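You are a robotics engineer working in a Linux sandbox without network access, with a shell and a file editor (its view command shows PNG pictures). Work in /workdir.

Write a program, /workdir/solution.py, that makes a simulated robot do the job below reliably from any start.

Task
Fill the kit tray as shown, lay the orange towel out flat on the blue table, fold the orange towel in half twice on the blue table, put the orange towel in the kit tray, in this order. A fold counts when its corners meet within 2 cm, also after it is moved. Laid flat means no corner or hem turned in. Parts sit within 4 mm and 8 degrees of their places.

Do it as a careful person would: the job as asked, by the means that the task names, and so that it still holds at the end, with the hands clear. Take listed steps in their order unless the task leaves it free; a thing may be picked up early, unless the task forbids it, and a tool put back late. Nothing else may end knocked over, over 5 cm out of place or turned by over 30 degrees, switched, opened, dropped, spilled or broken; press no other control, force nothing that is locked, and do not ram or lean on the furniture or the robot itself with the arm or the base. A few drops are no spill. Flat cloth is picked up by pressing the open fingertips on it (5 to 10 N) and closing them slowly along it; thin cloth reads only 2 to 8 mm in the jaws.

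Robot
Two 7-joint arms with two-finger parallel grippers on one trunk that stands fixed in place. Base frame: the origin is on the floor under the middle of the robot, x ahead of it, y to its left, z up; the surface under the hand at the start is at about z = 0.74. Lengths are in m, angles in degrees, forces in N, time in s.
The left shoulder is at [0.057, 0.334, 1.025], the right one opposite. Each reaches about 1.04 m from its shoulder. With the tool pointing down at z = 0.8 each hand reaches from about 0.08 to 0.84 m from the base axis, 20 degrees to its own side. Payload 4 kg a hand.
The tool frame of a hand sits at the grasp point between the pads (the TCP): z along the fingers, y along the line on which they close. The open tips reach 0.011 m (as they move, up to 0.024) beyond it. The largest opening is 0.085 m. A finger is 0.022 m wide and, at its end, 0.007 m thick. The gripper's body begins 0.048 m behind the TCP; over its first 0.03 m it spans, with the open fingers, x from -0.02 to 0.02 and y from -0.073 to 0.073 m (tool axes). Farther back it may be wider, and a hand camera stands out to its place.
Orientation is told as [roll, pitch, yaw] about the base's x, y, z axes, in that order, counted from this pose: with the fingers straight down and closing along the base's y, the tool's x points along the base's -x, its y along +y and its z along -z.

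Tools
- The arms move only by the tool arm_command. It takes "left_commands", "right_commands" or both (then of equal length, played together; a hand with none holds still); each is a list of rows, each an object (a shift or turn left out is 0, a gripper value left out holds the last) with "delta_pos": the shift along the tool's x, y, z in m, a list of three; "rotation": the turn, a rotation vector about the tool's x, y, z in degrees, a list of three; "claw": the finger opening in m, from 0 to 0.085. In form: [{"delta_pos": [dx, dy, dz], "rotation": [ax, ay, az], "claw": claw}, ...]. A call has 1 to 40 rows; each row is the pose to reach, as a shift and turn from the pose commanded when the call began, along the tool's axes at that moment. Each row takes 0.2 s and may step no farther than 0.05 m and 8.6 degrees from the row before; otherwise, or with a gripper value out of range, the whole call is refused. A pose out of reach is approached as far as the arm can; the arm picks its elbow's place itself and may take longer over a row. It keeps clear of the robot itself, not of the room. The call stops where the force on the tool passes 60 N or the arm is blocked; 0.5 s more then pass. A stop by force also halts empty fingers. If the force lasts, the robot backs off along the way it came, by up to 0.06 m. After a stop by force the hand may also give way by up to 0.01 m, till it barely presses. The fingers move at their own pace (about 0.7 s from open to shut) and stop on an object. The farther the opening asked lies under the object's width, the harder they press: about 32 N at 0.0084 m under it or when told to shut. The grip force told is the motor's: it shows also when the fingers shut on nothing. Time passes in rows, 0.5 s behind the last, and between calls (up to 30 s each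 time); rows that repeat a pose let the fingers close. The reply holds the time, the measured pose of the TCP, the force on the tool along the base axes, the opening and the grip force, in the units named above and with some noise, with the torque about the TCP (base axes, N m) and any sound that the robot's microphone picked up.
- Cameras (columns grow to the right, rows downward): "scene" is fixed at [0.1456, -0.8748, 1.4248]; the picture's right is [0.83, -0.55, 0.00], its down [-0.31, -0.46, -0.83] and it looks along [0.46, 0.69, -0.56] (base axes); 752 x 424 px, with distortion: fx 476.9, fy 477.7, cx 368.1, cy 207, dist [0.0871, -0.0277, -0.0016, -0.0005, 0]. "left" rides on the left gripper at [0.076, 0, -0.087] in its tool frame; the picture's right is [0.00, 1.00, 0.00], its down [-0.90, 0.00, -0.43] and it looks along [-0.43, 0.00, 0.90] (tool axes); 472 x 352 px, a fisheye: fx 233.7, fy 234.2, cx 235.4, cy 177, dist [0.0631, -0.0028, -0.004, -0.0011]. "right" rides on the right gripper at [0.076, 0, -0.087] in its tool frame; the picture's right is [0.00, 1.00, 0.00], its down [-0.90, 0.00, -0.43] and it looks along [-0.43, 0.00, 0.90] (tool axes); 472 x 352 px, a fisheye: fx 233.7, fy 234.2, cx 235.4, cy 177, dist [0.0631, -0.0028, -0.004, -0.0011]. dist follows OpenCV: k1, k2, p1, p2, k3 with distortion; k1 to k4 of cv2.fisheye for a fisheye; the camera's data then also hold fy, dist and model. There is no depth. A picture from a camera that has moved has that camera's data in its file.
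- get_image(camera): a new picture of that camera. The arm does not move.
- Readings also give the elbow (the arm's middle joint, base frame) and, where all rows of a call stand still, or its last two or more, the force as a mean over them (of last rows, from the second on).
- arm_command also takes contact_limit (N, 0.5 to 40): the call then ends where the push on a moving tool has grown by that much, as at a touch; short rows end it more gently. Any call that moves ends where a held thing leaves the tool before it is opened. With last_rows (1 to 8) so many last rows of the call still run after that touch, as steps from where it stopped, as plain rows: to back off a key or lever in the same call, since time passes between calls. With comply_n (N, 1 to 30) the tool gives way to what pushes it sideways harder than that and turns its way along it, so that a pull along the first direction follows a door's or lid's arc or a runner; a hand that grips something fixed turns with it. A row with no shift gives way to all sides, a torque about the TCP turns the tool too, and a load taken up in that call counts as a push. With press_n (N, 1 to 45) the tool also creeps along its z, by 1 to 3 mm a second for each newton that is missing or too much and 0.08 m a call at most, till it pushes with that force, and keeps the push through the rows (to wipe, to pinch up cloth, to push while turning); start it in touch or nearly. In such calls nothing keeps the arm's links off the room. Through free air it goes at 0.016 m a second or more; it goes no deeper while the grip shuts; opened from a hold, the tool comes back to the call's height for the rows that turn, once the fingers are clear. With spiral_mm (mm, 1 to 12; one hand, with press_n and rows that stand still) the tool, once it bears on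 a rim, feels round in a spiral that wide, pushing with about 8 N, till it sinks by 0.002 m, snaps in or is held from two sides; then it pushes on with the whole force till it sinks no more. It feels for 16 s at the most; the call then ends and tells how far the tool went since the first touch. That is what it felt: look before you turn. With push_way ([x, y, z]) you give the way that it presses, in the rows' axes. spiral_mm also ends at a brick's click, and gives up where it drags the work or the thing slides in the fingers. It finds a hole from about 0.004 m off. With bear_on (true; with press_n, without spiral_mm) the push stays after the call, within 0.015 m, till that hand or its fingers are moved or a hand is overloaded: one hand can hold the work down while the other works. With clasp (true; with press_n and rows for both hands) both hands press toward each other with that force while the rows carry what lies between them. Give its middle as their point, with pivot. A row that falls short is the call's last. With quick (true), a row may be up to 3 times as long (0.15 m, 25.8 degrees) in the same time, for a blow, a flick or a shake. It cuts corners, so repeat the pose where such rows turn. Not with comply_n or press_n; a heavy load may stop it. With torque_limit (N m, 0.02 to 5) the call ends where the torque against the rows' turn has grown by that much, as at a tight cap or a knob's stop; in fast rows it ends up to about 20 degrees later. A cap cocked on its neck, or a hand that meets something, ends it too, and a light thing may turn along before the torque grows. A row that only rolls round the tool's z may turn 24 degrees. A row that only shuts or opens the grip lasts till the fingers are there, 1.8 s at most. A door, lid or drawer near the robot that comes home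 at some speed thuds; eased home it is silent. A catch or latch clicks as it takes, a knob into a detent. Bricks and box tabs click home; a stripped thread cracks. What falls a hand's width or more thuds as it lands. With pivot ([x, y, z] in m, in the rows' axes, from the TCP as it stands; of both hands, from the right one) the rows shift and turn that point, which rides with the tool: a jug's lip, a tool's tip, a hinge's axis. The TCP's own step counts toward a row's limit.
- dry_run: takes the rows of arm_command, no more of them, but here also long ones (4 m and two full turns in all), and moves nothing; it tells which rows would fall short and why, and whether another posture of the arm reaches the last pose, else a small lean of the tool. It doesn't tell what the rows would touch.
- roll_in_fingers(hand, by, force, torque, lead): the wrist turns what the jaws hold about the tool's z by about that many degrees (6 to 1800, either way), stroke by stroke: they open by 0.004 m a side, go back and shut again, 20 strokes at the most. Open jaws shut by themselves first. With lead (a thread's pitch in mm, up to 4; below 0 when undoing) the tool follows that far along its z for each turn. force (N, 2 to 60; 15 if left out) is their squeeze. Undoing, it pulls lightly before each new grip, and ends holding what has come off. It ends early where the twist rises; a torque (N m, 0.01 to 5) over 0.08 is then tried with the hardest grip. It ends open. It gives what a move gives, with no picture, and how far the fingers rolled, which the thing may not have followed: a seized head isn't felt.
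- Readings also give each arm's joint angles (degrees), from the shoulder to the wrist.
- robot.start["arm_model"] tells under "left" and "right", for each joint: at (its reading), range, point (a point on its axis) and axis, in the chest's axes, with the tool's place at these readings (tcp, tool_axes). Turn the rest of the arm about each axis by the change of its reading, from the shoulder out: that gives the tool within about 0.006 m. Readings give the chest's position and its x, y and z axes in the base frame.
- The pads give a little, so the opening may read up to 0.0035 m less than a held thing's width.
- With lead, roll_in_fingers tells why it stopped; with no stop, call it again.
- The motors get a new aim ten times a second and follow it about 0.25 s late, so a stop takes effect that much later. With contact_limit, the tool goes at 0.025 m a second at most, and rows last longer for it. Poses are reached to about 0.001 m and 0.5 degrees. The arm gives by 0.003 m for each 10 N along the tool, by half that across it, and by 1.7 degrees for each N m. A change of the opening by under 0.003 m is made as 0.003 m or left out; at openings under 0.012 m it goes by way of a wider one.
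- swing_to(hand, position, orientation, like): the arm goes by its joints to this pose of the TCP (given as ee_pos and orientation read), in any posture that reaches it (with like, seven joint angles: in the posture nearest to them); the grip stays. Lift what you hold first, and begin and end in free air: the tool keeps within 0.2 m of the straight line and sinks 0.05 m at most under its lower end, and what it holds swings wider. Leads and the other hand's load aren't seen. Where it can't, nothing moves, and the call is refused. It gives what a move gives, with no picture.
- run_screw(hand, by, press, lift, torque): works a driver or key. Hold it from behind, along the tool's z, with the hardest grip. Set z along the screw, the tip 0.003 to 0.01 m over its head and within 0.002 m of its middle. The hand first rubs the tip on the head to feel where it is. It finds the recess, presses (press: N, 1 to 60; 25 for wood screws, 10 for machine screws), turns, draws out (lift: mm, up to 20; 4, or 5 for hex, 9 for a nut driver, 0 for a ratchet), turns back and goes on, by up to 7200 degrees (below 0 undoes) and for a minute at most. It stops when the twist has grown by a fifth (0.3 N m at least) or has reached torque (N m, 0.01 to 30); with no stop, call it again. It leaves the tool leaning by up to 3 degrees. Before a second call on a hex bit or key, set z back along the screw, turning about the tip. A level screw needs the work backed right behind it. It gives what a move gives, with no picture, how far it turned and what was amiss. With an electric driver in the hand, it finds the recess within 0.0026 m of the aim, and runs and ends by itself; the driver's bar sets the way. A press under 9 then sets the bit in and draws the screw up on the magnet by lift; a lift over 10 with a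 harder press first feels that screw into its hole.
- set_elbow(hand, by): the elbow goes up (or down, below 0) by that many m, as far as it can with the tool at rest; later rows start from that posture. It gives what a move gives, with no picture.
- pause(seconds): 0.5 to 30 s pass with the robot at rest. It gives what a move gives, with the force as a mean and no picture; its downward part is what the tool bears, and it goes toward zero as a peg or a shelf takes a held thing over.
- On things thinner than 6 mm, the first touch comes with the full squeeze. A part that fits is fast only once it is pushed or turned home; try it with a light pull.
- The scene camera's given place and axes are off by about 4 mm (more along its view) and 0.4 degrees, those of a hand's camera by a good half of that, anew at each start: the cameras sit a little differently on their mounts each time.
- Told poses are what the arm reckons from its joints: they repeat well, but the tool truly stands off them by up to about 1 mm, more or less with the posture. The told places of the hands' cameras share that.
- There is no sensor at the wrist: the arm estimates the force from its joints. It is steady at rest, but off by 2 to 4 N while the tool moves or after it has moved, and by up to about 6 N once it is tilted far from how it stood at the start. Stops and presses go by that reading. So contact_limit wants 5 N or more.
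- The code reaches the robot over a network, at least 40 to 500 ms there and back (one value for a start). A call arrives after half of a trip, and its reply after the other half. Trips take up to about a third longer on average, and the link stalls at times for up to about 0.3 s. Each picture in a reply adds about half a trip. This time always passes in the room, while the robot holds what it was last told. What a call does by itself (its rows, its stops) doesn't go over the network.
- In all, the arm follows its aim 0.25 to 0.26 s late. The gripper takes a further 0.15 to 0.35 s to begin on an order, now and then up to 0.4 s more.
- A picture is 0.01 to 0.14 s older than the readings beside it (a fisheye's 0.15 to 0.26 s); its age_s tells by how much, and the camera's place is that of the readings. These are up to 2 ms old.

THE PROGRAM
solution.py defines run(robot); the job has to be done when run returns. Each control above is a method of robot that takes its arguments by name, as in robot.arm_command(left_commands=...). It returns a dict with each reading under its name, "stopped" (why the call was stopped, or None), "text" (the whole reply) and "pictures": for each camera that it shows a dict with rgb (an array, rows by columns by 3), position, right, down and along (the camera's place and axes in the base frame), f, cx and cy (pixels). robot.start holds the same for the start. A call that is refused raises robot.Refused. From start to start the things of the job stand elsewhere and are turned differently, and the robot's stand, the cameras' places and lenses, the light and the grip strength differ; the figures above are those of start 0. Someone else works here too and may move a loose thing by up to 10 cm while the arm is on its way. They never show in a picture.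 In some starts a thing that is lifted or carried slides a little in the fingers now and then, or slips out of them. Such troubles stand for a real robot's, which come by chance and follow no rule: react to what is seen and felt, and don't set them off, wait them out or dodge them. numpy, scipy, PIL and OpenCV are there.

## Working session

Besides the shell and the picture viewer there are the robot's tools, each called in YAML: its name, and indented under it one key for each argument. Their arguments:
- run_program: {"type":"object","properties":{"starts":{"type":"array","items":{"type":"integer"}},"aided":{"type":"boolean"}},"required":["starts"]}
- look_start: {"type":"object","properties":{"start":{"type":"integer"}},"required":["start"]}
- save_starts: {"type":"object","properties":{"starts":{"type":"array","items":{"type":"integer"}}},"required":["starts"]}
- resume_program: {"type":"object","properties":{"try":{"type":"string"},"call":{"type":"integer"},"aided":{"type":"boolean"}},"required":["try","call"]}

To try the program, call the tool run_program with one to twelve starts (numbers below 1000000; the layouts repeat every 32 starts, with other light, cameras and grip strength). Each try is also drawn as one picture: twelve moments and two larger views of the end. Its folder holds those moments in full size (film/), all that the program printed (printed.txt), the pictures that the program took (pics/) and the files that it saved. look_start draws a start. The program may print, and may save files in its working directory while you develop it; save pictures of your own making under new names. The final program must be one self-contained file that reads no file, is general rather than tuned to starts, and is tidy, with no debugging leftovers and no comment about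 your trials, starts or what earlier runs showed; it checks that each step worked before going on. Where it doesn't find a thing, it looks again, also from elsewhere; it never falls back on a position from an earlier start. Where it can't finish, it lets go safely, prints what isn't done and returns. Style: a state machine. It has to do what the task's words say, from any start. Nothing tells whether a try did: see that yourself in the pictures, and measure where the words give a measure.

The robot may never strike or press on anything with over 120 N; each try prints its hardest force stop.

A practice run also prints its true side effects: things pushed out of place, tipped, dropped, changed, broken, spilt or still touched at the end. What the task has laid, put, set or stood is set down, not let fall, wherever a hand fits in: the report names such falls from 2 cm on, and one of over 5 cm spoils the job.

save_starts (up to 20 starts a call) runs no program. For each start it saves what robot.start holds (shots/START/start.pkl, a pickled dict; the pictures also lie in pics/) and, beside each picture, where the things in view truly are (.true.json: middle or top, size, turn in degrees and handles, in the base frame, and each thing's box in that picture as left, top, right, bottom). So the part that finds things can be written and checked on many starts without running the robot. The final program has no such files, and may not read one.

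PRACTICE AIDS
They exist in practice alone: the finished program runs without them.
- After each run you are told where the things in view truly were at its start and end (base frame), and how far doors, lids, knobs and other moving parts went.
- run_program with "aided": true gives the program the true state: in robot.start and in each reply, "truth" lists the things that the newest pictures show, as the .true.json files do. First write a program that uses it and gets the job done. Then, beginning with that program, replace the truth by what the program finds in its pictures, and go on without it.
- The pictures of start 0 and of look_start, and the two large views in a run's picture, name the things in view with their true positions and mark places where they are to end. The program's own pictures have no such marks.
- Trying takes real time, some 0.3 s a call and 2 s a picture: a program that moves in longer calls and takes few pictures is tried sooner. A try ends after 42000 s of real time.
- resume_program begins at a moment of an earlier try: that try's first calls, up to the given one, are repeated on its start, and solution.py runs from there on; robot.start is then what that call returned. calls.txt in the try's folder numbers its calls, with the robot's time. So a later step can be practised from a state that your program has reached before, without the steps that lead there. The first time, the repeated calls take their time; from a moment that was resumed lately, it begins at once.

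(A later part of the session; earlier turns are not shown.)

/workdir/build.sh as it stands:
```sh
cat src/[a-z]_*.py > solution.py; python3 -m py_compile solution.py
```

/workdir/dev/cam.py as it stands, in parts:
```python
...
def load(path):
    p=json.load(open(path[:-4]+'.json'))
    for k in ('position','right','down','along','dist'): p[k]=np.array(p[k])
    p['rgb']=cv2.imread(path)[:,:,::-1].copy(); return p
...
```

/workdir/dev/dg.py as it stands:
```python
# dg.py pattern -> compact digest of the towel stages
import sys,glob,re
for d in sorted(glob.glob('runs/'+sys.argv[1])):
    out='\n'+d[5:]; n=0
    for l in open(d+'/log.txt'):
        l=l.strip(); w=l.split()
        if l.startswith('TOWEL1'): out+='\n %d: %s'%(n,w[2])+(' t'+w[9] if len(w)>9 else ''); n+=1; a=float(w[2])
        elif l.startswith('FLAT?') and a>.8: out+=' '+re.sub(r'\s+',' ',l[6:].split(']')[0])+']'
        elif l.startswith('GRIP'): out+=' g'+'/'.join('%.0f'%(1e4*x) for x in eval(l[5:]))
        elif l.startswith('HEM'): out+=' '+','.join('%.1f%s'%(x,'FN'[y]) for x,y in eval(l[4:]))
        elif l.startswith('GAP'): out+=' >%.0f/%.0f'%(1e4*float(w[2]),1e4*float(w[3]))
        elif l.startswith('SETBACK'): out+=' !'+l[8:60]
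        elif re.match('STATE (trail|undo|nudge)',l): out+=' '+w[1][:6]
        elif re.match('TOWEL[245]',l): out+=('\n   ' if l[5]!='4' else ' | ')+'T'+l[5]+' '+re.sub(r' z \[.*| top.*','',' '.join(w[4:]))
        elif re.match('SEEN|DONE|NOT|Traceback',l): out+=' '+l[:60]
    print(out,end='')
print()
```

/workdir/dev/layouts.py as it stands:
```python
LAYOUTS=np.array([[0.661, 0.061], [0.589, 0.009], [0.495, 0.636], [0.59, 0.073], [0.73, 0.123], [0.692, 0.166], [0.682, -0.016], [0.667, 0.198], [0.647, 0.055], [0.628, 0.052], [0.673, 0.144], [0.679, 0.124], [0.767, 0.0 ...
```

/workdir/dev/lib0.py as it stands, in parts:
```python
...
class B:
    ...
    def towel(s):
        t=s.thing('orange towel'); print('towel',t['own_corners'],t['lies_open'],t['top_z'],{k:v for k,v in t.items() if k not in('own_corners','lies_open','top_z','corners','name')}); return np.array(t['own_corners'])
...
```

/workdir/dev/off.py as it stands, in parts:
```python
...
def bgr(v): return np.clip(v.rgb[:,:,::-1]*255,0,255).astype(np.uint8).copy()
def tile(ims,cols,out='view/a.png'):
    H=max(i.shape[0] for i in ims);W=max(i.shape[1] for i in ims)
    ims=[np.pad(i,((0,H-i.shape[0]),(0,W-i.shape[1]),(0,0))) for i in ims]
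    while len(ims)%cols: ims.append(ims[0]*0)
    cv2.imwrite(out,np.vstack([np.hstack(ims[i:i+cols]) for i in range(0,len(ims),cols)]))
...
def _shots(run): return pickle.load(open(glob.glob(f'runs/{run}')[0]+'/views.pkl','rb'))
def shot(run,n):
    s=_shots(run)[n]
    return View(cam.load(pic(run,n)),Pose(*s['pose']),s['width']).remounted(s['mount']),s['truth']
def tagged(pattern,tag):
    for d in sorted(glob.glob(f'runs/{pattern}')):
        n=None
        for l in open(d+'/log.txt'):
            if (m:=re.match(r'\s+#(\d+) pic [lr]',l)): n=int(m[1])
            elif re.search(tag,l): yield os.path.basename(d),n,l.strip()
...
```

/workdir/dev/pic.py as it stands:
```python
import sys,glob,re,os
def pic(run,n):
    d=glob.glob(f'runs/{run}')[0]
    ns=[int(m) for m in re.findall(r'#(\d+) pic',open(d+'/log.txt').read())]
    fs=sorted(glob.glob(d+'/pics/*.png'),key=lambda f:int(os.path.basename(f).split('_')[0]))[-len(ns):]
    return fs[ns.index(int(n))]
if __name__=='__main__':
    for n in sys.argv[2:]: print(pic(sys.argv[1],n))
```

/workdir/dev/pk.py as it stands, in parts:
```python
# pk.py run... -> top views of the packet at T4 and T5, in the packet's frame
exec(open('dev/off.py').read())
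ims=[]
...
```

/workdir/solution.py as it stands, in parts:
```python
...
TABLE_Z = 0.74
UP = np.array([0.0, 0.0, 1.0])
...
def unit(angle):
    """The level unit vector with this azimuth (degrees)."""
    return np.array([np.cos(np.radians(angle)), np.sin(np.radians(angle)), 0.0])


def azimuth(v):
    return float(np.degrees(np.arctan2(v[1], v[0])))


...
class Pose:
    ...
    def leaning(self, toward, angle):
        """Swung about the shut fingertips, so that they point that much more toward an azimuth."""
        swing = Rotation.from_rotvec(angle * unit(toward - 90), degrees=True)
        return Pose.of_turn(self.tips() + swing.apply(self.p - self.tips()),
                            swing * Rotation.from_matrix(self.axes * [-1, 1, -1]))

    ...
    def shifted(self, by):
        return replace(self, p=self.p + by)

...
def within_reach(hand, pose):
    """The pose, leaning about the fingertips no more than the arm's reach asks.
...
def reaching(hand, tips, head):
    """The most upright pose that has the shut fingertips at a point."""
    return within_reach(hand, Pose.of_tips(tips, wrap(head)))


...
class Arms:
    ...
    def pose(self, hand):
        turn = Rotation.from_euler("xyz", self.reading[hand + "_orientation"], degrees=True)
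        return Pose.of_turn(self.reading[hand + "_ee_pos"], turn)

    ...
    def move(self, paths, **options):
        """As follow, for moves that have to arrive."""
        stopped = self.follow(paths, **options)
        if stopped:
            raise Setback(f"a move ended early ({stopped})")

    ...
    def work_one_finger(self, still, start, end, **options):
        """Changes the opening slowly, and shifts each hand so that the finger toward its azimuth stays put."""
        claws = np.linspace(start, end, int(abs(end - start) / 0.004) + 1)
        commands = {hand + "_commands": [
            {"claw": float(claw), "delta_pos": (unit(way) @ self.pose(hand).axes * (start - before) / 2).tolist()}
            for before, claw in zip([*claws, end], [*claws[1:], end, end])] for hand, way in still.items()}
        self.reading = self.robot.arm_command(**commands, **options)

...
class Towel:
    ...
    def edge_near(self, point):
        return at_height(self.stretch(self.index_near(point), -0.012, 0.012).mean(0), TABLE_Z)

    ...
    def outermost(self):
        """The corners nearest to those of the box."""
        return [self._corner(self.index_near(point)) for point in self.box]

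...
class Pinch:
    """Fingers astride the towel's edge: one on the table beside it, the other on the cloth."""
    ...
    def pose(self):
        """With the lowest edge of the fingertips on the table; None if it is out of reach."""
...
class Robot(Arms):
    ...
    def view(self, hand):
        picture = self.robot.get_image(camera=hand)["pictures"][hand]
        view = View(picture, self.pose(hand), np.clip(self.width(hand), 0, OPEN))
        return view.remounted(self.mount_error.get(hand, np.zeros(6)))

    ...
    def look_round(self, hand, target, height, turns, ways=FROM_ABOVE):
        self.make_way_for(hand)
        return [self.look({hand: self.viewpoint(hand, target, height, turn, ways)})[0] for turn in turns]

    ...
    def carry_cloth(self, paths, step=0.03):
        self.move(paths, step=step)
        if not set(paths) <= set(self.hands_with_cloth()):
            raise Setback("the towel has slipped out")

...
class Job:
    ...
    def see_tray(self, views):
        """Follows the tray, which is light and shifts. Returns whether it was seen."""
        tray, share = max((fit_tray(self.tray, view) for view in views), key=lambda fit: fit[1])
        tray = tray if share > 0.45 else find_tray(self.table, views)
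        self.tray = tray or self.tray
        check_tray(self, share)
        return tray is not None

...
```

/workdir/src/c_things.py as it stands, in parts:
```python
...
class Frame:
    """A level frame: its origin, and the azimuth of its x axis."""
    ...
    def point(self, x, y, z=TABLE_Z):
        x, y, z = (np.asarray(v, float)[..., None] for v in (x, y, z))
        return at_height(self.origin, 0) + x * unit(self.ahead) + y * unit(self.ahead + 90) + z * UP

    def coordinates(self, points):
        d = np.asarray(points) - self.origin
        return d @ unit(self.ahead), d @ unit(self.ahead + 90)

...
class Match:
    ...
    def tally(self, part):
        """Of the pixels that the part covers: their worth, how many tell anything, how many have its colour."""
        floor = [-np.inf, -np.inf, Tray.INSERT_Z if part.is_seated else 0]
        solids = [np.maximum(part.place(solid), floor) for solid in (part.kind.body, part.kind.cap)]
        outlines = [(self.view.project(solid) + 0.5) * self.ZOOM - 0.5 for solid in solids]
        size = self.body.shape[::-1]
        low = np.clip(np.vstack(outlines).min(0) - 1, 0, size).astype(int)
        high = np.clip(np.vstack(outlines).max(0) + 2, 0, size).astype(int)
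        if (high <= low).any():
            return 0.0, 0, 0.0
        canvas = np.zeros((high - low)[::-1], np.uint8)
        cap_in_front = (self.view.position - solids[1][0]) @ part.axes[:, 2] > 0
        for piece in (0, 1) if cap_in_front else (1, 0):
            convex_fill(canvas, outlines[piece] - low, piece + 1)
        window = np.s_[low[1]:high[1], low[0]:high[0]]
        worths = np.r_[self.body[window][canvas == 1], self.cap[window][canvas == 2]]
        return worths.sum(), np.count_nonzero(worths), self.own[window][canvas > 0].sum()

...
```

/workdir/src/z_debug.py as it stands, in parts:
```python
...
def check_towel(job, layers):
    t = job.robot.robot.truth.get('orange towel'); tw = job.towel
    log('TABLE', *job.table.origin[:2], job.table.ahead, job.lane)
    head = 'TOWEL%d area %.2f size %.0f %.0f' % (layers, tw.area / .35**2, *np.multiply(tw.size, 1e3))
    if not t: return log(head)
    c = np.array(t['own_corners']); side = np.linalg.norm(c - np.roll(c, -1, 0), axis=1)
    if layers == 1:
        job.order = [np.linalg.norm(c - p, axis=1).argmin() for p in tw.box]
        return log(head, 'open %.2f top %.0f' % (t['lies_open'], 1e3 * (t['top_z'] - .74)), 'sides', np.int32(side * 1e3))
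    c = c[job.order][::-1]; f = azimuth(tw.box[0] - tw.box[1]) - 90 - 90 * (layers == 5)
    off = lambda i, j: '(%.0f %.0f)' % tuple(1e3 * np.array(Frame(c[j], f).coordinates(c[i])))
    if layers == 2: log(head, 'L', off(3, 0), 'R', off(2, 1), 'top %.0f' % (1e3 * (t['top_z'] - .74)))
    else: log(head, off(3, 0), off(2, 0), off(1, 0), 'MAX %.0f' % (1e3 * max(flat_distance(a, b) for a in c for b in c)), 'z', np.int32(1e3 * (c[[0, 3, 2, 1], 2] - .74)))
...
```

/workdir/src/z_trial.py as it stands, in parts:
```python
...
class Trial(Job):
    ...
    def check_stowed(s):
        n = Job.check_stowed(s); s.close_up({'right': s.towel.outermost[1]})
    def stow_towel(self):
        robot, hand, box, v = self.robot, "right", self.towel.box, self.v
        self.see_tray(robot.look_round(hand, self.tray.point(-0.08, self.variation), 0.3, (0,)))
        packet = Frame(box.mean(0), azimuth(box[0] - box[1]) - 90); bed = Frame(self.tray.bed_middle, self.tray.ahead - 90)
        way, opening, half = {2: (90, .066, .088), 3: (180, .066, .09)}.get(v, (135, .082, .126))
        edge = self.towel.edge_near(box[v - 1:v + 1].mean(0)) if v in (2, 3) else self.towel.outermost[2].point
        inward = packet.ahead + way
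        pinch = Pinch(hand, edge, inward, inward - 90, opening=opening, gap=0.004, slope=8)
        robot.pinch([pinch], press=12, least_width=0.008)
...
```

run_program:
  starts: [67,68,69,70,71,72,73,74,75,76,77,78]
  aided: true

```text
start 67: the program ran to its end; ended at 715 s after 323 calls; force stops 0; side effects: none; picture: runs/051_start67/film.png
truly, at the start (base frame, m): gloss bottle middle [0.448, 0.126, 0.798], turned 71.0 degrees; rain repellent bottle middle [0.419, 0.006, 0.783], turned 79.0 degrees; scent vial middle [0.717, 0.179, 0.773], turned -67.0 degrees; wax pot middle [0.499, 0.312, 0.764], turned 93.0 degrees; applicator block middle [0.456, 0.218, 0.766], turned -31.0 degrees; orange towel middle [0.59, 0.073, 0.76], its own corners [[0.64, 0.145, 0.743], [0.676, 0.006, 0.746], [0.58, -0.06, 0.743], [0.502, 0.189, 0.743]], 35% lying open; blue table top [0.744, -0.11, 0.74], turned -90.0 degrees; kit tray top [0.545, -0.445, 0.744], turned -90.0 degrees
truly, at the end (base frame, m): gloss bottle middle [0.703, -0.349, 0.806], turned 26.0 degrees; rain repellent bottle middle [0.702, -0.397, 0.791], turned -56.0 degrees; scent vial middle [0.702, -0.439, 0.781], turned -148.0 degrees; wax pot middle [0.703, -0.489, 0.772], turned 79.0 degrees; applicator block middle [0.702, -0.546, 0.774], turned -90.0 degrees; orange towel middle [0.547, -0.434, 0.758], its own corners [[0.472, -0.509, 0.763], [0.462, -0.505, 0.747], [0.456, -0.5, 0.75], [0.453, -0.501, 0.755]], 25% lying open; blue table top [0.744, -0.11, 0.74], turned -90.0 degrees; kit tray top [0.545, -0.445, 0.744], turned -90.0 degrees; kit tray middle [0.58, -0.445, 0.756], turned -90.0 degrees; folded t-shirt middle [0.615, 0.878, 0.769], turned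 -89.0 degrees; folded t-shirt middle [0.611, 0.868, 0.749], turned -91.0 degrees

start 68: the program ran to its end; ended at 874 s after 402 calls; force stops 0; side effects: none; picture: runs/051_start68/film.png
truly, at the start (base frame, m): gloss bottle middle [0.597, 0.397, 0.798], turned 3.0 degrees; rain repellent bottle middle [0.498, 0.238, 0.783], turned 148.0 degrees; scent vial middle [0.601, 0.303, 0.773], turned 68.0 degrees; wax pot middle [0.727, 0.473, 0.764], turned 43.0 degrees; applicator block middle [0.527, 0.39, 0.766], turned 10.0 degrees; orange towel middle [0.73, 0.123, 0.76], its own corners [[0.767, 0.205, 0.743], [0.826, 0.071, 0.745], [0.745, -0.007, 0.743], [0.608, 0.215, 0.743]], 34% lying open; blue table top [0.794, -0.06, 0.74], turned -90.0 degrees; kit tray top [0.595, -0.395, 0.744], turned -90.0 degrees
truly, at the end (base frame, m): gloss bottle middle [0.755, -0.3, 0.806], turned -65.0 degrees; rain repellent bottle middle [0.755, -0.348, 0.791], turned 148.0 degrees; scent vial middle [0.754, -0.388, 0.781], turned 61.0 degrees; wax pot middle [0.754, -0.441, 0.772], turned -105.0 degrees; applicator block middle [0.754, -0.497, 0.774], turned -90.0 degrees; orange towel middle [0.602, -0.388, 0.756], its own corners [[0.534, -0.468, 0.764], [0.524, -0.468, 0.747], [0.518, -0.463, 0.75], [0.517, -0.463, 0.757]], 27% lying open; blue table top [0.794, -0.06, 0.74], turned -90.0 degrees; kit tray top [0.597, -0.396, 0.744], turned -90.0 degrees; kit tray middle [0.632, -0.396, 0.756], turned -90.0 degrees; folded t-shirt middle [0.665, 0.928, 0.769], turned -89.0 degrees; folded t-shirt middle [0.661, 0.918, 0.749], turned -91.0 degrees

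start 69: the program ran to its end; ended at 816 s after 355 calls; force stops 0; side effects: none; picture: runs/051_start69/film.png
truly, at the start (base frame, m): gloss bottle middle [0.48, 0.34, 0.798], turned 25.0 degrees; rain repellent bottle middle [0.743, 0.313, 0.783], turned 75.0 degrees; scent vial middle [0.49, 0.25, 0.773], turned -20.0 degrees; wax pot middle [0.689, 0.423, 0.764], turned -15.0 degrees; applicator block middle [0.74, 0.513, 0.766], turned 105.0 degrees; orange towel middle [0.692, 0.166, 0.76], its own corners [[0.737, 0.238, 0.743], [0.777, 0.097, 0.747], [0.676, 0.033, 0.743], [0.599, 0.279, 0.743]], 35% lying open; blue table top [0.794, -0.01, 0.74], turned -90.0 degrees; kit tray top [0.595, -0.345, 0.744], turned -90.0 degrees; kit tray middle [0.63, -0.345, 0.756], turned -90.0 degrees
truly, at the end (base frame, m): gloss bottle middle [0.754, -0.248, 0.806], turned -35.0 degrees; rain repellent bottle middle [0.754, -0.295, 0.791], turned 67.0 degrees; scent vial middle [0.754, -0.336, 0.781], turned -5.0 degrees; wax pot middle [0.753, -0.388, 0.772], turned -159.0 degrees; applicator block middle [0.753, -0.445, 0.774], turned -90.0 degrees; orange towel middle [0.606, -0.332, 0.757], its own corners [[0.536, -0.417, 0.768], [0.529, -0.416, 0.747], [0.528, -0.412, 0.752], [0.529, -0.415, 0.758]], 26% lying open; blue table top [0.794, -0.01, 0.74], turned -90.0 degrees; kit tray top [0.596, -0.344, 0.744], turned -90.0 degrees; kit tray middle [0.631, -0.344, 0.756], turned -90.0 degrees

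start 70: the program ran to its end; ended at 706 s after 317 calls; force stops 0; side effects: none; picture: runs/051_start70/film.png
truly, at the start (base frame, m): gloss bottle middle [0.622, 0.216, 0.798], turned -87.0 degrees; rain repellent bottle middle [0.456, 0.188, 0.783], turned 14.0 degrees; scent vial middle [0.698, 0.316, 0.773], turned -123.0 degrees; wax pot middle [0.479, 0.0, 0.764], turned -100.0 degrees; applicator block middle [0.493, 0.34, 0.766], turned -6.0 degrees; orange towel middle [0.682, -0.016, 0.759], its own corners [[0.718, 0.059, 0.743], [0.77, -0.082, 0.743], [0.681, -0.147, 0.743], [0.583, 0.133, 0.743]], 36% lying open; blue table top [0.794, -0.16, 0.74], turned -90.0 degrees; kit tray top [0.595, -0.495, 0.744], turned -90.0 degrees; kit tray middle [0.63, -0.495, 0.756], turned -90.0 degrees
truly, at the end (base frame, m): gloss bottle middle [0.754, -0.4, 0.806], turned -128.0 degrees; rain repellent bottle middle [0.753, -0.447, 0.791], turned 15.0 degrees; scent vial middle [0.753, -0.489, 0.781], turned 86.0 degrees; wax pot middle [0.752, -0.54, 0.772], turned 154.0 degrees; applicator block middle [0.752, -0.597, 0.774], turned -90.0 degrees; orange towel middle [0.604, -0.494, 0.759], its own corners [[0.546, -0.581, 0.763], [0.524, -0.565, 0.747], [0.535, -0.573, 0.751], [0.531, -0.582, 0.753]], 25% lying open; blue table top [0.794, -0.16, 0.74], turned -90.0 degrees; kit tray top [0.596, -0.496, 0.744], turned -90.0 degrees; kit tray middle [0.631, -0.496, 0.756], turned -90.0 degrees

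start 71: the program ran to its end; ended at 1073 s after 474 calls; force stops 0; side effects: none; picture: runs/051_start71/film.png
truly, at the start (base frame, m): gloss bottle middle [0.492, 0.543, 0.798], turned 161.0 degrees; rain repellent bottle middle [0.408, 0.286, 0.783], turned -151.0 degrees; scent vial middle [0.593, 0.424, 0.773], turned -108.0 degrees; wax pot middle [0.502, 0.434, 0.764], turned -179.0 degrees; applicator block middle [0.453, 0.138, 0.766], turned -88.0 degrees; orange towel middle [0.667, 0.198, 0.76], its own corners [[0.713, 0.27, 0.743], [0.752, 0.132, 0.746], [0.66, 0.066, 0.743], [0.574, 0.352, 0.743]], 36% lying open; blue table top [0.744, -0.01, 0.74], turned -90.0 degrees; kit tray top [0.545, -0.345, 0.744], turned -90.0 degrees; kit tray middle [0.58, -0.345, 0.756], turned -90.0 degrees; leaflet middle [0.909, -0.284, 0.873], turned -98.0 degrees
truly, at the end (base frame, m): gloss bottle middle [0.701, -0.268, 0.806], turned -97.0 degrees; rain repellent bottle middle [0.699, -0.315, 0.791], turned -125.0 degrees; scent vial middle [0.699, -0.356, 0.781], turned -130.0 degrees; wax pot middle [0.697, -0.408, 0.772], turned 39.0 degrees; applicator block middle [0.696, -0.465, 0.774], turned 89.0 degrees; orange towel middle [0.542, -0.344, 0.759], its own corners [[0.473, -0.425, 0.763], [0.484, -0.403, 0.747], [0.457, -0.408, 0.747], [0.462, -0.42, 0.747]], 26% lying open; blue table top [0.744, -0.01, 0.74], turned -90.0 degrees; kit tray top [0.542, -0.361, 0.744], turned -91.0 degrees; kit tray middle [0.577, -0.361, 0.756], turned -91.0 degrees; folded t-shirt middle [0.615, 0.978, 0.769], turned -89.0 degrees; folded t-shirt middle [0.611, 0.968, 0.749], turned -91.0 degrees

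start 72: the program ran to its end; ended at 681 s after 318 calls; force stops 0; side effects: none; picture: runs/051_start72/film.png
truly, at the start (base frame, m): gloss bottle middle [0.502, 0.279, 0.798], turned 49.0 degrees; rain repellent bottle middle [0.43, 0.351, 0.783], turned 128.0 degrees; scent vial middle [0.435, -0.001, 0.773], turned -130.0 degrees; wax pot middle [0.428, 0.185, 0.764], turned 45.0 degrees; applicator block middle [0.713, 0.226, 0.766], turned -174.0 degrees; orange towel middle [0.647, 0.055, 0.76], its own corners [[0.697, 0.145, 0.745], [0.744, 0.004, 0.743], [0.683, -0.071, 0.743], [0.518, 0.176, 0.743]], 35% lying open; blue table top [0.744, -0.11, 0.74], turned -90.0 degrees; kit tray top [0.545, -0.445, 0.744], turned -90.0 degrees; kit tray middle [0.58, -0.445, 0.756], turned -90.0 degrees
truly, at the end (base frame, m): gloss bottle middle [0.703, -0.349, 0.806], turned -11.0 degrees; rain repellent bottle middle [0.703, -0.397, 0.791], turned 159.0 degrees; scent vial middle [0.702, -0.439, 0.781], turned 96.0 degrees; wax pot middle [0.703, -0.49, 0.772], turned -75.0 degrees; applicator block middle [0.702, -0.546, 0.774], turned 90.0 degrees; orange towel middle [0.559, -0.442, 0.756], its own corners [[0.488, -0.518, 0.764], [0.483, -0.513, 0.747], [0.474, -0.513, 0.751], [0.472, -0.516, 0.756]], 26% lying open; blue table top [0.744, -0.11, 0.74], turned -90.0 degrees; kit tray top [0.545, -0.445, 0.744], turned -90.0 degrees; kit tray middle [0.58, -0.446, 0.756], turned -90.0 degrees

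start 73: the program ran to its end; ended at 743 s after 348 calls; force stops 0; side effects: none; picture: runs/051_start73/film.png
truly, at the start (base frame, m): gloss bottle middle [0.555, 0.437, 0.798], turned -23.0 degrees; rain repellent bottle middle [0.452, 0.219, 0.783], turned -95.0 degrees; scent vial middle [0.448, 0.324, 0.773], turned 136.0 degrees; wax pot middle [0.416, 0.029, 0.764], turned 95.0 degrees; applicator block middle [0.647, 0.226, 0.766], turned -175.0 degrees; orange towel middle [0.628, 0.052, 0.76], its own corners [[0.67, 0.138, 0.744], [0.726, 0.0, 0.744], [0.638, -0.09, 0.758], [0.52, 0.183, 0.743]], 35% lying open; blue table top [0.744, -0.11, 0.74], turned -90.0 degrees; kit tray top [0.545, -0.445, 0.744], turned -90.0 degrees; kit tray middle [0.58, -0.445, 0.756], turned -90.0 degrees
truly, at the end (base frame, m): gloss bottle middle [0.702, -0.349, 0.806], turned -110.0 degrees; rain repellent bottle middle [0.702, -0.398, 0.791], turned 114.0 degrees; scent vial middle [0.702, -0.437, 0.781], turned 168.0 degrees; wax pot middle [0.701, -0.49, 0.772], turned -10.0 degrees; applicator block middle [0.701, -0.545, 0.774], turned 90.0 degrees; orange towel middle [0.55, -0.438, 0.756], its own corners [[0.493, -0.525, 0.764], [0.488, -0.527, 0.747], [0.478, -0.521, 0.75], [0.475, -0.52, 0.76]], 26% lying open; blue table top [0.744, -0.11, 0.74], turned -90.0 degrees; kit tray top [0.545, -0.445, 0.744], turned -90.0 degrees; kit tray middle [0.58, -0.445, 0.756], turned -90.0 degrees

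start 74: the program ran to its end; ended at 709 s after 332 calls; force stops 0; side effects: none; picture: runs/051_start74/film.png
truly, at the start (base frame, m): gloss bottle middle [0.575, 0.289, 0.798], turned 34.0 degrees; rain repellent bottle middle [0.742, 0.26, 0.783], turned -32.0 degrees; scent vial middle [0.631, 0.483, 0.773], turned -137.0 degrees; wax pot middle [0.436, 0.161, 0.764], turned -6.0 degrees; applicator block middle [0.596, 0.36, 0.766], turned -67.0 degrees; orange towel middle [0.673, 0.144, 0.76], its own corners [[0.721, 0.218, 0.744], [0.757, 0.077, 0.747], [0.675, 0.016, 0.743], [0.569, 0.265, 0.743]], 34% lying open; blue table top [0.744, -0.06, 0.74], turned -90.0 degrees; kit tray top [0.545, -0.395, 0.744], turned -90.0 degrees; kit tray middle [0.58, -0.395, 0.756], turned -90.0 degrees
truly, at the end (base frame, m): gloss bottle middle [0.701, -0.299, 0.806], turned -11.0 degrees; rain repellent bottle middle [0.702, -0.348, 0.791], turned 155.0 degrees; scent vial middle [0.701, -0.389, 0.781], turned 36.0 degrees; wax pot middle [0.702, -0.44, 0.772], turned -111.0 degrees; applicator block middle [0.701, -0.496, 0.774], turned 90.0 degrees; orange towel middle [0.552, -0.396, 0.757], its own corners [[0.491, -0.479, 0.764], [0.472, -0.48, 0.747], [0.48, -0.481, 0.752], [0.476, -0.478, 0.756]], 26% lying open; blue table top [0.744, -0.06, 0.74], turned -90.0 degrees; kit tray top [0.545, -0.396, 0.744], turned -90.0 degrees; kit tray middle [0.58, -0.396, 0.756], turned -90.0 degrees; folded t-shirt middle [0.615, 0.928, 0.769], turned -89.0 degrees; folded t-shirt middle [0.611, 0.918, 0.749], turned -91.0 degrees

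start 75: the program ran to its end; ended at 751 s after 346 calls; force stops 0; side effects: none; picture: runs/051_start75/film.png
truly, at the start (base frame, m): gloss bottle middle [0.476, 0.16, 0.798], turned -176.0 degrees; rain repellent bottle middle [0.718, 0.434, 0.783], turned -135.0 degrees; scent vial middle [0.625, 0.462, 0.773], turned -76.0 degrees; wax pot middle [0.52, 0.34, 0.764], turned -53.0 degrees; applicator block middle [0.517, 0.249, 0.766], turned -134.0 degrees; orange towel middle [0.679, 0.124, 0.76], its own corners [[0.727, 0.196, 0.744], [0.765, 0.055, 0.744], [0.653, -0.015, 0.752], [0.59, 0.248, 0.743]], 36% lying open; blue table top [0.794, -0.06, 0.74], turned -90.0 degrees; kit tray top [0.595, -0.395, 0.744], turned -90.0 degrees
truly, at the end (base frame, m): gloss bottle middle [0.763, -0.297, 0.806], turned 156.0 degrees; rain repellent bottle middle [0.762, -0.346, 0.791], turned -156.0 degrees; scent vial middle [0.761, -0.387, 0.781], turned 127.0 degrees; wax pot middle [0.76, -0.438, 0.772], turned -73.0 degrees; applicator block middle [0.759, -0.495, 0.774], turned 89.0 degrees; orange towel middle [0.602, -0.382, 0.758], its own corners [[0.533, -0.46, 0.76], [0.563, -0.486, 0.747], [0.514, -0.447, 0.747], [0.52, -0.459, 0.747]], 26% lying open; blue table top [0.794, -0.06, 0.74], turned -90.0 degrees; kit tray top [0.603, -0.391, 0.744], turned -91.0 degrees; kit tray middle [0.638, -0.392, 0.756], turned -91.0 degrees; folded t-shirt middle [0.665, 0.928, 0.769], turned -89.0 degrees; folded t-shirt middle [0.661, 0.918, 0.749], turned -91.0 degrees

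start 76: the program ran to its end; ended at 761 s after 358 calls; force stops 0; side effects: none; picture: runs/051_start76/film.png
truly, at the start (base frame, m): gloss bottle middle [0.583, 0.283, 0.798], turned 81.0 degrees; rain repellent bottle middle [0.732, 0.223, 0.783], turned 79.0 degrees; scent vial middle [0.554, 0.095, 0.773], turned -8.0 degrees; wax pot middle [0.506, 0.17, 0.764], turned 90.0 degrees; applicator block middle [0.761, 0.288, 0.766], turned 90.0 degrees; orange towel middle [0.767, 0.047, 0.76], its own corners [[0.814, 0.124, 0.744], [0.853, -0.023, 0.745], [0.767, -0.088, 0.758], [0.677, 0.193, 0.743]], 35% lying open; blue table top [0.844, -0.11, 0.74], turned -90.0 degrees; kit tray top [0.645, -0.445, 0.744], turned -90.0 degrees; kit tray middle [0.68, -0.445, 0.756], turned -90.0 degrees
truly, at the end (base frame, m): gloss bottle middle [0.802, -0.349, 0.806], turned 36.0 degrees; rain repellent bottle middle [0.803, -0.396, 0.791], turned 54.0 degrees; scent vial middle [0.802, -0.438, 0.781], turned -8.0 degrees; wax pot middle [0.802, -0.489, 0.772], turned 66.0 degrees; applicator block middle [0.802, -0.544, 0.774], turned 90.0 degrees; orange towel middle [0.652, -0.438, 0.756], its own corners [[0.584, -0.517, 0.766], [0.582, -0.52, 0.747], [0.57, -0.518, 0.747], [0.566, -0.512, 0.757]], 26% lying open; blue table top [0.844, -0.11, 0.74], turned -90.0 degrees; kit tray top [0.645, -0.445, 0.744], turned -90.0 degrees; kit tray middle [0.68, -0.445, 0.756], turned -90.0 degrees; folded t-shirt middle [0.715, 0.878, 0.769], turned -89.0 degrees; folded t-shirt middle [0.711, 0.868, 0.749], turned -91.0 degrees

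start 77: the program ran to its end; ended at 741 s after 332 calls; force stops 0; side effects: none; picture: runs/051_start77/film.png
truly, at the start (base frame, m): gloss bottle middle [0.512, 0.421, 0.798], turned -148.0 degrees; rain repellent bottle middle [0.579, 0.376, 0.783], turned -33.0 degrees; scent vial middle [0.576, 0.486, 0.773], turned -163.0 degrees; wax pot middle [0.519, 0.203, 0.764], turned 9.0 degrees; applicator block middle [0.66, 0.535, 0.766], turned 7.0 degrees; orange towel middle [0.747, 0.222, 0.761], its own corners [[0.809, 0.298, 0.745], [0.834, 0.156, 0.743], [0.751, 0.086, 0.758], [0.658, 0.362, 0.743]], 35% lying open; blue table top [0.844, -0.01, 0.74], turned -90.0 degrees; kit tray top [0.645, -0.345, 0.744], turned -90.0 degrees
truly, at the end (base frame, m): gloss bottle middle [0.805, -0.255, 0.806], turned 152.0 degrees; rain repellent bottle middle [0.805, -0.303, 0.791], turned -35.0 degrees; scent vial middle [0.805, -0.343, 0.781], turned -179.0 degrees; wax pot middle [0.804, -0.395, 0.772], turned 7.0 degrees; applicator block middle [0.803, -0.452, 0.774], turned -90.0 degrees; orange towel middle [0.652, -0.337, 0.758], its own corners [[0.601, -0.425, 0.766], [0.589, -0.402, 0.747], [0.586, -0.407, 0.749], [0.581, -0.41, 0.759]], 25% lying open; blue table top [0.844, -0.01, 0.74], turned -90.0 degrees; kit tray top [0.647, -0.35, 0.744], turned -90.0 degrees; kit tray middle [0.682, -0.35, 0.756], turned -90.0 degrees

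start 78: the program ran to its end; ended at 660 s after 313 calls; force stops 0; side effects: none; picture: runs/051_start78/film.png
truly, at the start (base frame, m): gloss bottle middle [0.485, -0.045, 0.798], turned -96.0 degrees; rain repellent bottle middle [0.72, 0.401, 0.783], turned 45.0 degrees; scent vial middle [0.511, 0.31, 0.773], turned 19.0 degrees; wax pot middle [0.674, 0.282, 0.764], turned 23.0 degrees; applicator block middle [0.603, 0.214, 0.766], turned -167.0 degrees; orange towel middle [0.634, 0.036, 0.76], its own corners [[0.698, 0.1, 0.745], [0.712, -0.045, 0.744], [0.601, -0.1, 0.757], [0.564, 0.162, 0.743]], 35% lying open; blue table top [0.744, -0.11, 0.74], turned -90.0 degrees; kit tray top [0.545, -0.445, 0.744], turned -90.0 degrees
truly, at the end (base frame, m): gloss bottle middle [0.701, -0.347, 0.806], turned -125.0 degrees; rain repellent bottle middle [0.702, -0.397, 0.791], turned -117.0 degrees; scent vial middle [0.702, -0.436, 0.781], turned 49.0 degrees; wax pot middle [0.702, -0.488, 0.772], turned -115.0 degrees; applicator block middle [0.703, -0.545, 0.774], turned 90.0 degrees; orange towel middle [0.552, -0.446, 0.757], its own corners [[0.498, -0.53, 0.765], [0.477, -0.537, 0.747], [0.486, -0.532, 0.752], [0.481, -0.532, 0.758]], 26% lying open; blue table top [0.744, -0.11, 0.74], turned -90.0 degrees; kit tray top [0.545, -0.445, 0.744], turned -90.0 degrees; kit tray middle [0.58, -0.445, 0.756], turned -90.0 degrees; folded t-shirt middle [0.615, 0.878, 0.769], turned -89.0 degrees; folded t-shirt middle [0.611, 0.868, 0.749], turned -91.0 degrees
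```

```bash
cd /workdir && python3 dev/dg.py "051_*"
```

```text
051_start67 !V3 !a move ended early (stopped in row 24 (right hand): 
 0: 0.33 t75 5.1N,9.6F g44/28 >44/23
 1: 0.98 t13 [330 326 339 343] 4.6N,5.3N g44/28 >44/28
 2: 0.98 t9 [343 336 342 342] g39/28
   T2 357 174 L (-1 -13) R (2 4) g103 | T4 178 179 (-2 -14) (0 -11) (-2 -15) MAX 15 g99
   T5 182 179 (-6 -20) (-7 -17) (-3 -10) MAX 21
051_start68 !V0 !the wax pot does not go into its pocket
 0: 0.34 t76 3.4N,8.2F g64/36 g68 >64/36
 1: 0.97 t9 [343 335 340 342] g40/40
   T2 360 176 L (-1 -16) R (-8 -1) g88 | T4 179 180 (2 -6) (-6 -9) (3 -7) MAX 11 g128 | T4 180 182 (2 -8) (-8 -10) (-2 -8) MAX 13 g140
   T5 191 186 (-5 -17) (-5 -16) (-0 -10) MAX 18
051_start69 !V1
 0: 0.34 t73 3.9N,8.6F g64/35 g48 >40/32
 1: 0.96 t18 [318 312 343 341] 3.3F,5.2N g29/48 >29/48
 2: 0.99 t10 [343 342 343 343] g45/35
   T2 361 178 L (2 -17) R (-6 -5) g80 | T4 179 178 (7 -6) (1 -14) (9 -9) MAX 14 g141
   T5 186 179 (-2 -7) (-5 -8) (-1 -7) MAX 9
051_start70 !V2
 0: 0.35 t76 3.3N,8.4N g44/29 >44/23
 1: 0.97 t12 [341 332 341 342] g44/29
   T2 362 176 L (2 -18) R (-4 -4) g83 | T4 182 177 (3 -10) (1 -11) (5 -7) MAX 11 g135
   T5 187 179 (-1 -15) (-9 -10) (-19 -20) MAX 27
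051_start71 !V3 !the tray has moved !a move ended early (stopped in row 17 (right hand):  !a move ended early (stopped in row 28 (right hand):  !a move ended early (stopped in row 22 (right hand): 
 0: 0.35 t75 3.9N,9.9F g47/32 >47/27
 1: 0.97 t11 [341 332 342 342] g47/35
   T2 360 176 L (0 -18) R (-6 -2) g88 | T4 182 177 (2 -10) (-2 -7) (4 -5) MAX 10 g132
   T5 189 187 (-5 -11) (-16 -17) (-22 10) MAX 28
051_start72 !V0
 0: 0.34 t76 5.0N,10.8F g49/35 >43/32
 1: 0.97 t12 [341 332 341 344] g43/35
   T2 360 178 L (6 -17) R (-1 -3) g113 | T4 184 174 (2 -14) (8 -8) (9 -5) MAX 14 g136 | T4 183 174 (2 -14) (6 -8) (6 -3) MAX 14 g136
   T5 178 188 (-3 -16) (-5 -14) (-5 -5) MAX 16
051_start73 !V1 !the applicator block does not go into its pocket !the applicator block has moved
 0: 0.34 t78 4.4N,8.5F g43/32 >41/27
 1: 0.97 t12 [342 333 341 342] g41/27
   T2 361 177 L (-1 -16) R (-3 -2) g116 | T4 184 177 (-1 -13) (3 -8) (6 -6) MAX 13 g132
   T5 181 184 (-8 -17) (-7 -14) (1 -5) MAX 19
051_start74 !V2
 0: 0.35 t75 4.9N,10.8F g44/28 >44/24
 1: 0.97 t12 [343 335 341 344] g40/28
   T2 359 178 L (4 -16) R (-2 -2) g80 | T4 184 178 (3 -12) (4 -9) (6 -7) MAX 12 g140
   T5 184 181 (-2 -15) (1 -11) (-0 -19) MAX 19
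051_start75 !V3 !the gloss bottle does not go into its pocket
 0: 0.34 t77 5.3N,8.3F g44/27 >44/24
 1: 0.98 t11 [341 338 340 342] g44/32
   T2 359 177 L (5 -17) R (-3 -6) g80 | T4 178 175 (6 -9) (3 -13) (7 -7) MAX 13 g104
   T5 197 179 (-1 -13) (-12 -19) (25 31) MAX 63
051_start76 !V0 !a move ended early (stopped in row 32 (right hand): 
 0: 0.34 t74 4.6N,10.3F g44/27 >41/24
 1: 0.98 t8 [342 335 341 342] g44/27
   T2 361 176 L (0 -18) R (-4 -3) g82 | T4 183 177 (2 -11) (-1 -10) (3 -7) MAX 11 g119 | T4 183 177 (3 -12) (-2 -11) (-3 -8) MAX 12 g119
   T5 187 187 (-5 -18) (1 -14) (3 -2) MAX 19
051_start77 !V1
 0: 0.33 t80 4.7N,10.6F g43/23 >43/23
 1: 0.95 t10 [338 329 339 340] g43/29
   T2 355 175 L (-2 -16) R (-1 1) g104 | T4 182 177 (-1 -14) (4 -8) (4 -10) MAX 14 g125
   T5 181 183 (-20 -15) (-21 -10) (-25 -5) MAX 26
051_start78 !V2
 0: 0.34 t77 5.0N,6.3N g44/28 >44/24
 1: 0.98 t12 [344 337 342 338] g44/28
   T2 361 176 L (4 -16) R (-4 -5) g116 | T4 180 174 (4 -13) (5 -12) (9 -7) MAX 14 g160
   T5 190 181 (-1 -17) (0 -12) (4 -22) MAX 22
```

```bash
cd /workdir && cat > /tmp/v3.py <<'E'
exec(open('dev/off.py').read())
ims=[]
for run in sys.argv[1:]:
    f=sorted(glob.glob(f'runs/{run}/pics/*scene*.png'))[-1]; c=cam.load(f)
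    n=[n for r,n,l in tagged(run,'^STATE check_stowed')][-1]; ns=sorted(_shots(run)); p=np.array(_shots(run)[ns[ns.index(n)-1]]['pose'][0])-[0,0,.08]
    d=p-c['position']; u=int(c['cx']+c['f']*(d@c['right'])/(d@c['along'])); w=int(c['cy']+c['f']*(d@c['down'])/(d@c['along']))
    im=np.pad(cv2.imread(f),((200,200),(200,200),(0,0)))[w+110:w+290,u+110:u+290]; ims.append(cv2.resize(im,(280,280)))
for run in sys.argv[1:]:
    n=[n for r,n,l in tagged(run,'^STATE check_stowed')][-1]; v,T=shot(run,n); ims.append(bgr(v)[40:320,96:376])
tile(ims,len(sys.argv)-1)
E
rm -f view/a.png; python3 /tmp/v3.py 051_start72 051_start77 051_start70 051_start74
```

```text
(no output)
```

View /workdir/view/a.png

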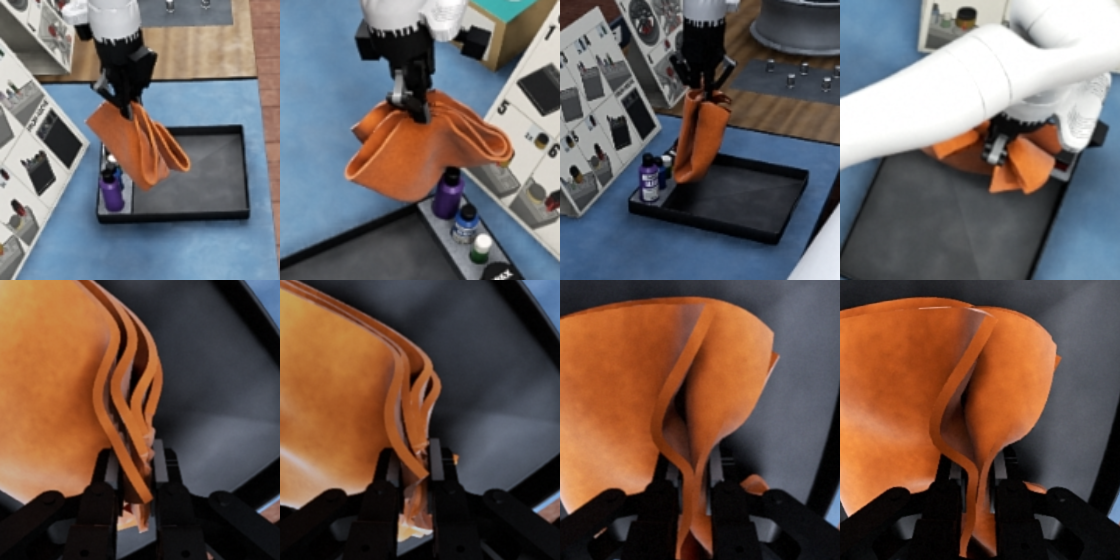

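```bash
cd /workdir
sed -i "s/- 90 - 90 \* (layers == 5)/- 90 + getattr(job, 'turn', -90) * (layers == 5)/" src/z_debug.py
python3 - <<'E'
s=open('dev/stow2_var.py').read()
s=s[:s.index('    def stow_towel')]
s=s.replace("s.towel.outermost[1]}","s.towel.outermost[1 if s.turn else 2]}")
open('dev/var_head.py','w').write(s)
E
cat > dev/stow3_var.py <<'E'
    def stow_towel(self):
        robot, hand, box, v = self.robot, "right", self.towel.box, self.v
        self.see_tray(robot.look_round(hand, self.tray.point(-0.08, self.variation), 0.3, (0,)))
        drag = v in (0, 3); self.turn = 0 if drag else -90
        packet = Frame(box.mean(0), azimuth(box[0] - box[1]) - 90); bed = Frame(self.tray.bed_middle, self.tray.ahead + self.turn)
        way, opening, half = (90, .07, .088) if v > 1 else (135, .082, .126)
        edge = self.towel.edge_near(box[2] - {2: .04, 3: .07}[v] * unit(packet.ahead)) if v > 1 else self.towel.outermost[2].point
        inward = packet.ahead + way
        pinch = Pinch(hand, edge, inward, inward - 90, opening=opening, gap=0.004, slope=8)
        robot.pinch([pinch], press=12, least_width=0.008)
        tips = robot.pose(hand).tips(); L = 2 * half - opening
        x, y = packet.coordinates(tips); head = bed.ahead + way - 90
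        over = lambda along, height: bed.point(x, y, TABLE_Z + height) + (along + .008) * unit(bed.ahead + way)
        if drag:
            on = lambda dy, h, dx=-.005: reaching(hand, bed.point(x + dx, y + dy, TABLE_Z + h), head)
            first = [reaching(hand, tips + .02 * UP, pinch.head), on(.26, .05), on(.19, .075), on(.12, .07)]
            second = [on(.02, .06), on(0, .029)]
        else:
            lean = lambda pose, a: within_reach(hand, pose.leaning(pose.head - 90, a * (v == 1)))
            stations = [(L - .007, L + .09, 40), (L - .007, L + .015, 40), (L / 2, L / 2 + .022, 30), (0, 0.029, 0)]
            second = [lean(reaching(hand, over(a, h), head), l) for a, h, l in stations]
            first = [lean(reaching(hand, tips + a * unit(inward) + h * UP, pinch.head), l) for a, h, l in ((.25 * L, .09, 30), (.7 * L, L + .08, 40))] + second[:1] * 2
        robot.carry_cloth({hand: first}, step=0.018)
        robot.view(hand); robot.robot.get_image(camera='scene')
        robot.carry_cloth({hand: second}, step=0.018)
        robot.view(hand)
        robot.work_one_finger({hand: head + 90}, 0.012, pinch.opening)
        robot.move({hand: [robot.pose(hand).shifted(0.08 * UP)]}, step=0.02)
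        return self.check_stowed
E
cat dev/layouts.py dev/var_head.py dev/stow3_var.py > src/z_trial.py; sh build.sh; python3 -c "
import os; os.chdir('/tmp'); exec(open('/workdir/solution.py').read())"; sed -n '/^class Frame/,/^def fit_tray/p' src/c_things.py | head -120
```

```text
class Frame:
    """A level frame: its origin, and the azimuth of its x axis."""
    origin: np.ndarray
    ahead: float

    def point(self, x, y, z=TABLE_Z):
        x, y, z = (np.asarray(v, float)[..., None] for v in (x, y, z))
        return at_height(self.origin, 0) + x * unit(self.ahead) + y * unit(self.ahead + 90) + z * UP

    def coordinates(self, points):
        d = np.asarray(points) - self.origin
        return d @ unit(self.ahead), d @ unit(self.ahead + 90)

    def nudged(self, x, y, turn):
        return replace(self, origin=self.point(x, y), ahead=self.ahead + turn)


@dataclass(frozen=True)
class Table(Frame):
    """The origin is the point of the near edge that lies closest to the robot."""
    right_end: float
    left_end: float

    FREE_DEPTH = 0.39  # the card and the carton stand behind this

    def carries(self, points, margin=0.0):
        x, y = self.coordinates(points)
        return (x > margin) & (x < 0.55) & (y > self.right_end + margin) & (y < self.left_end - margin)


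def find_table(views):
    grid = Frame(np.zeros(3), 0).point(*np.mgrid[0:1.3:0.004, -1.2:1.2:0.004])
    blue = np.any([view.labels_at(grid) == TABLE for view in views], axis=0)
    points = grid[largest_blob(ndimage.binary_opening(blue, iterations=3))]
    if len(points) < 6000:
        raise Setback("the blue table is not in sight")
    outline = points[cv2.convexHull(np.float32(points[:, :2]), returnPoints=False).ravel()]
    sides = [(a, b) for a, b in itertools.combinations(outline, 2) if flat_distance(a, b) > 0.3]

    def support(side):
        normal = unit(wrap(azimuth(side[1] - side[0]) + 90, 180))
        depth = (points - side[0]) @ normal
        return np.count_nonzero(abs(depth) < 0.008) if depth.min() > -0.008 and side[0] @ normal > 0.1 else 0

    a, b = max(sides, key=support)
    ahead = wrap(azimuth(b - a) + 90, 180)
    along = outline @ unit(ahead + 90)
    return Table(unit(ahead) * (a @ unit(ahead)), ahead, along.min(), along.max())


class Tray(Frame):
    """The origin is the middle of the row of pockets."""
    FLOOR_Z, SEAT_Z, INSERT_Z, RIM_Z = 0.744, 0.748, 0.770, 0.772
    HALF_WIDTH, NEAR_END, FAR_END, WALL = 0.126, -0.282, 0.038, 0.005
    INSERT_HALF_DEPTH = 0.034

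    def pocket(self, kind):
        return self.point(0, kind.pocket_y, self.SEAT_Z)

    @property
    def bed_middle(self):
        """The bed is the dark compartment that takes the towel."""
        return self.point((self.NEAR_END - self.INSERT_HALF_DEPTH) / 2, 0)

    def bed_corners(self):
        return self.point([self.NEAR_END, -self.INSERT_HALF_DEPTH] * 2,
                          [self.HALF_WIDTH] * 2 + [-self.HALF_WIDTH] * 2, self.RIM_Z)

    def bed_holds(self, points):
        x, y = self.coordinates(points)
        return x.min() > self.NEAR_END and x.max() < -self.INSERT_HALF_DEPTH and abs(y).max() < self.HALF_WIDTH

    def surface_z(self, points):
        """The height of the tray, or of the table beside it, under these points."""
        x, y = self.coordinates(points)
        inside = np.minimum(np.minimum(x - self.NEAR_END, self.FAR_END - x), self.HALF_WIDTH - abs(y))
        return np.select([inside < 0, inside < self.WALL, x > -self.INSERT_HALF_DEPTH],
                         [TABLE_Z, self.RIM_Z, self.INSERT_Z], self.FLOOR_Z)


@lru_cache
def insert_edges():
    """Points on the edges of the light insert, and the directions toward their light side."""
    def rectangle(y, half_x, half_y, light):
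        for sign in (1, -1):
            for s in np.arange(0.003 - half_y, half_y - 0.002, 0.003):
                yield sign * half_x, y + s, sign * light, 0
            for s in np.arange(0.003 - half_x, half_x - 0.002, 0.003):
                yield s, y + sign * half_y, 0, sign * light

    rows = list(rectangle(0, Tray.INSERT_HALF_DEPTH, Tray.HALF_WIDTH - 0.0035, -1))
    for kind in KIT:
        if kind.is_round:
            radius = kind.width / 2 + 0.001
            rows += [(radius * np.cos(a), kind.pocket_y + radius * np.sin(a), np.cos(a), np.sin(a))
                     for a in np.arange(0, 2 * np.pi, 0.003 / radius)]
        else:
            rows += rectangle(kind.pocket_y, kind.length / 2 + 0.001, kind.width / 2 + 0.001, 1)
    return np.array(rows).T


def fit_tray(guess, view):
```

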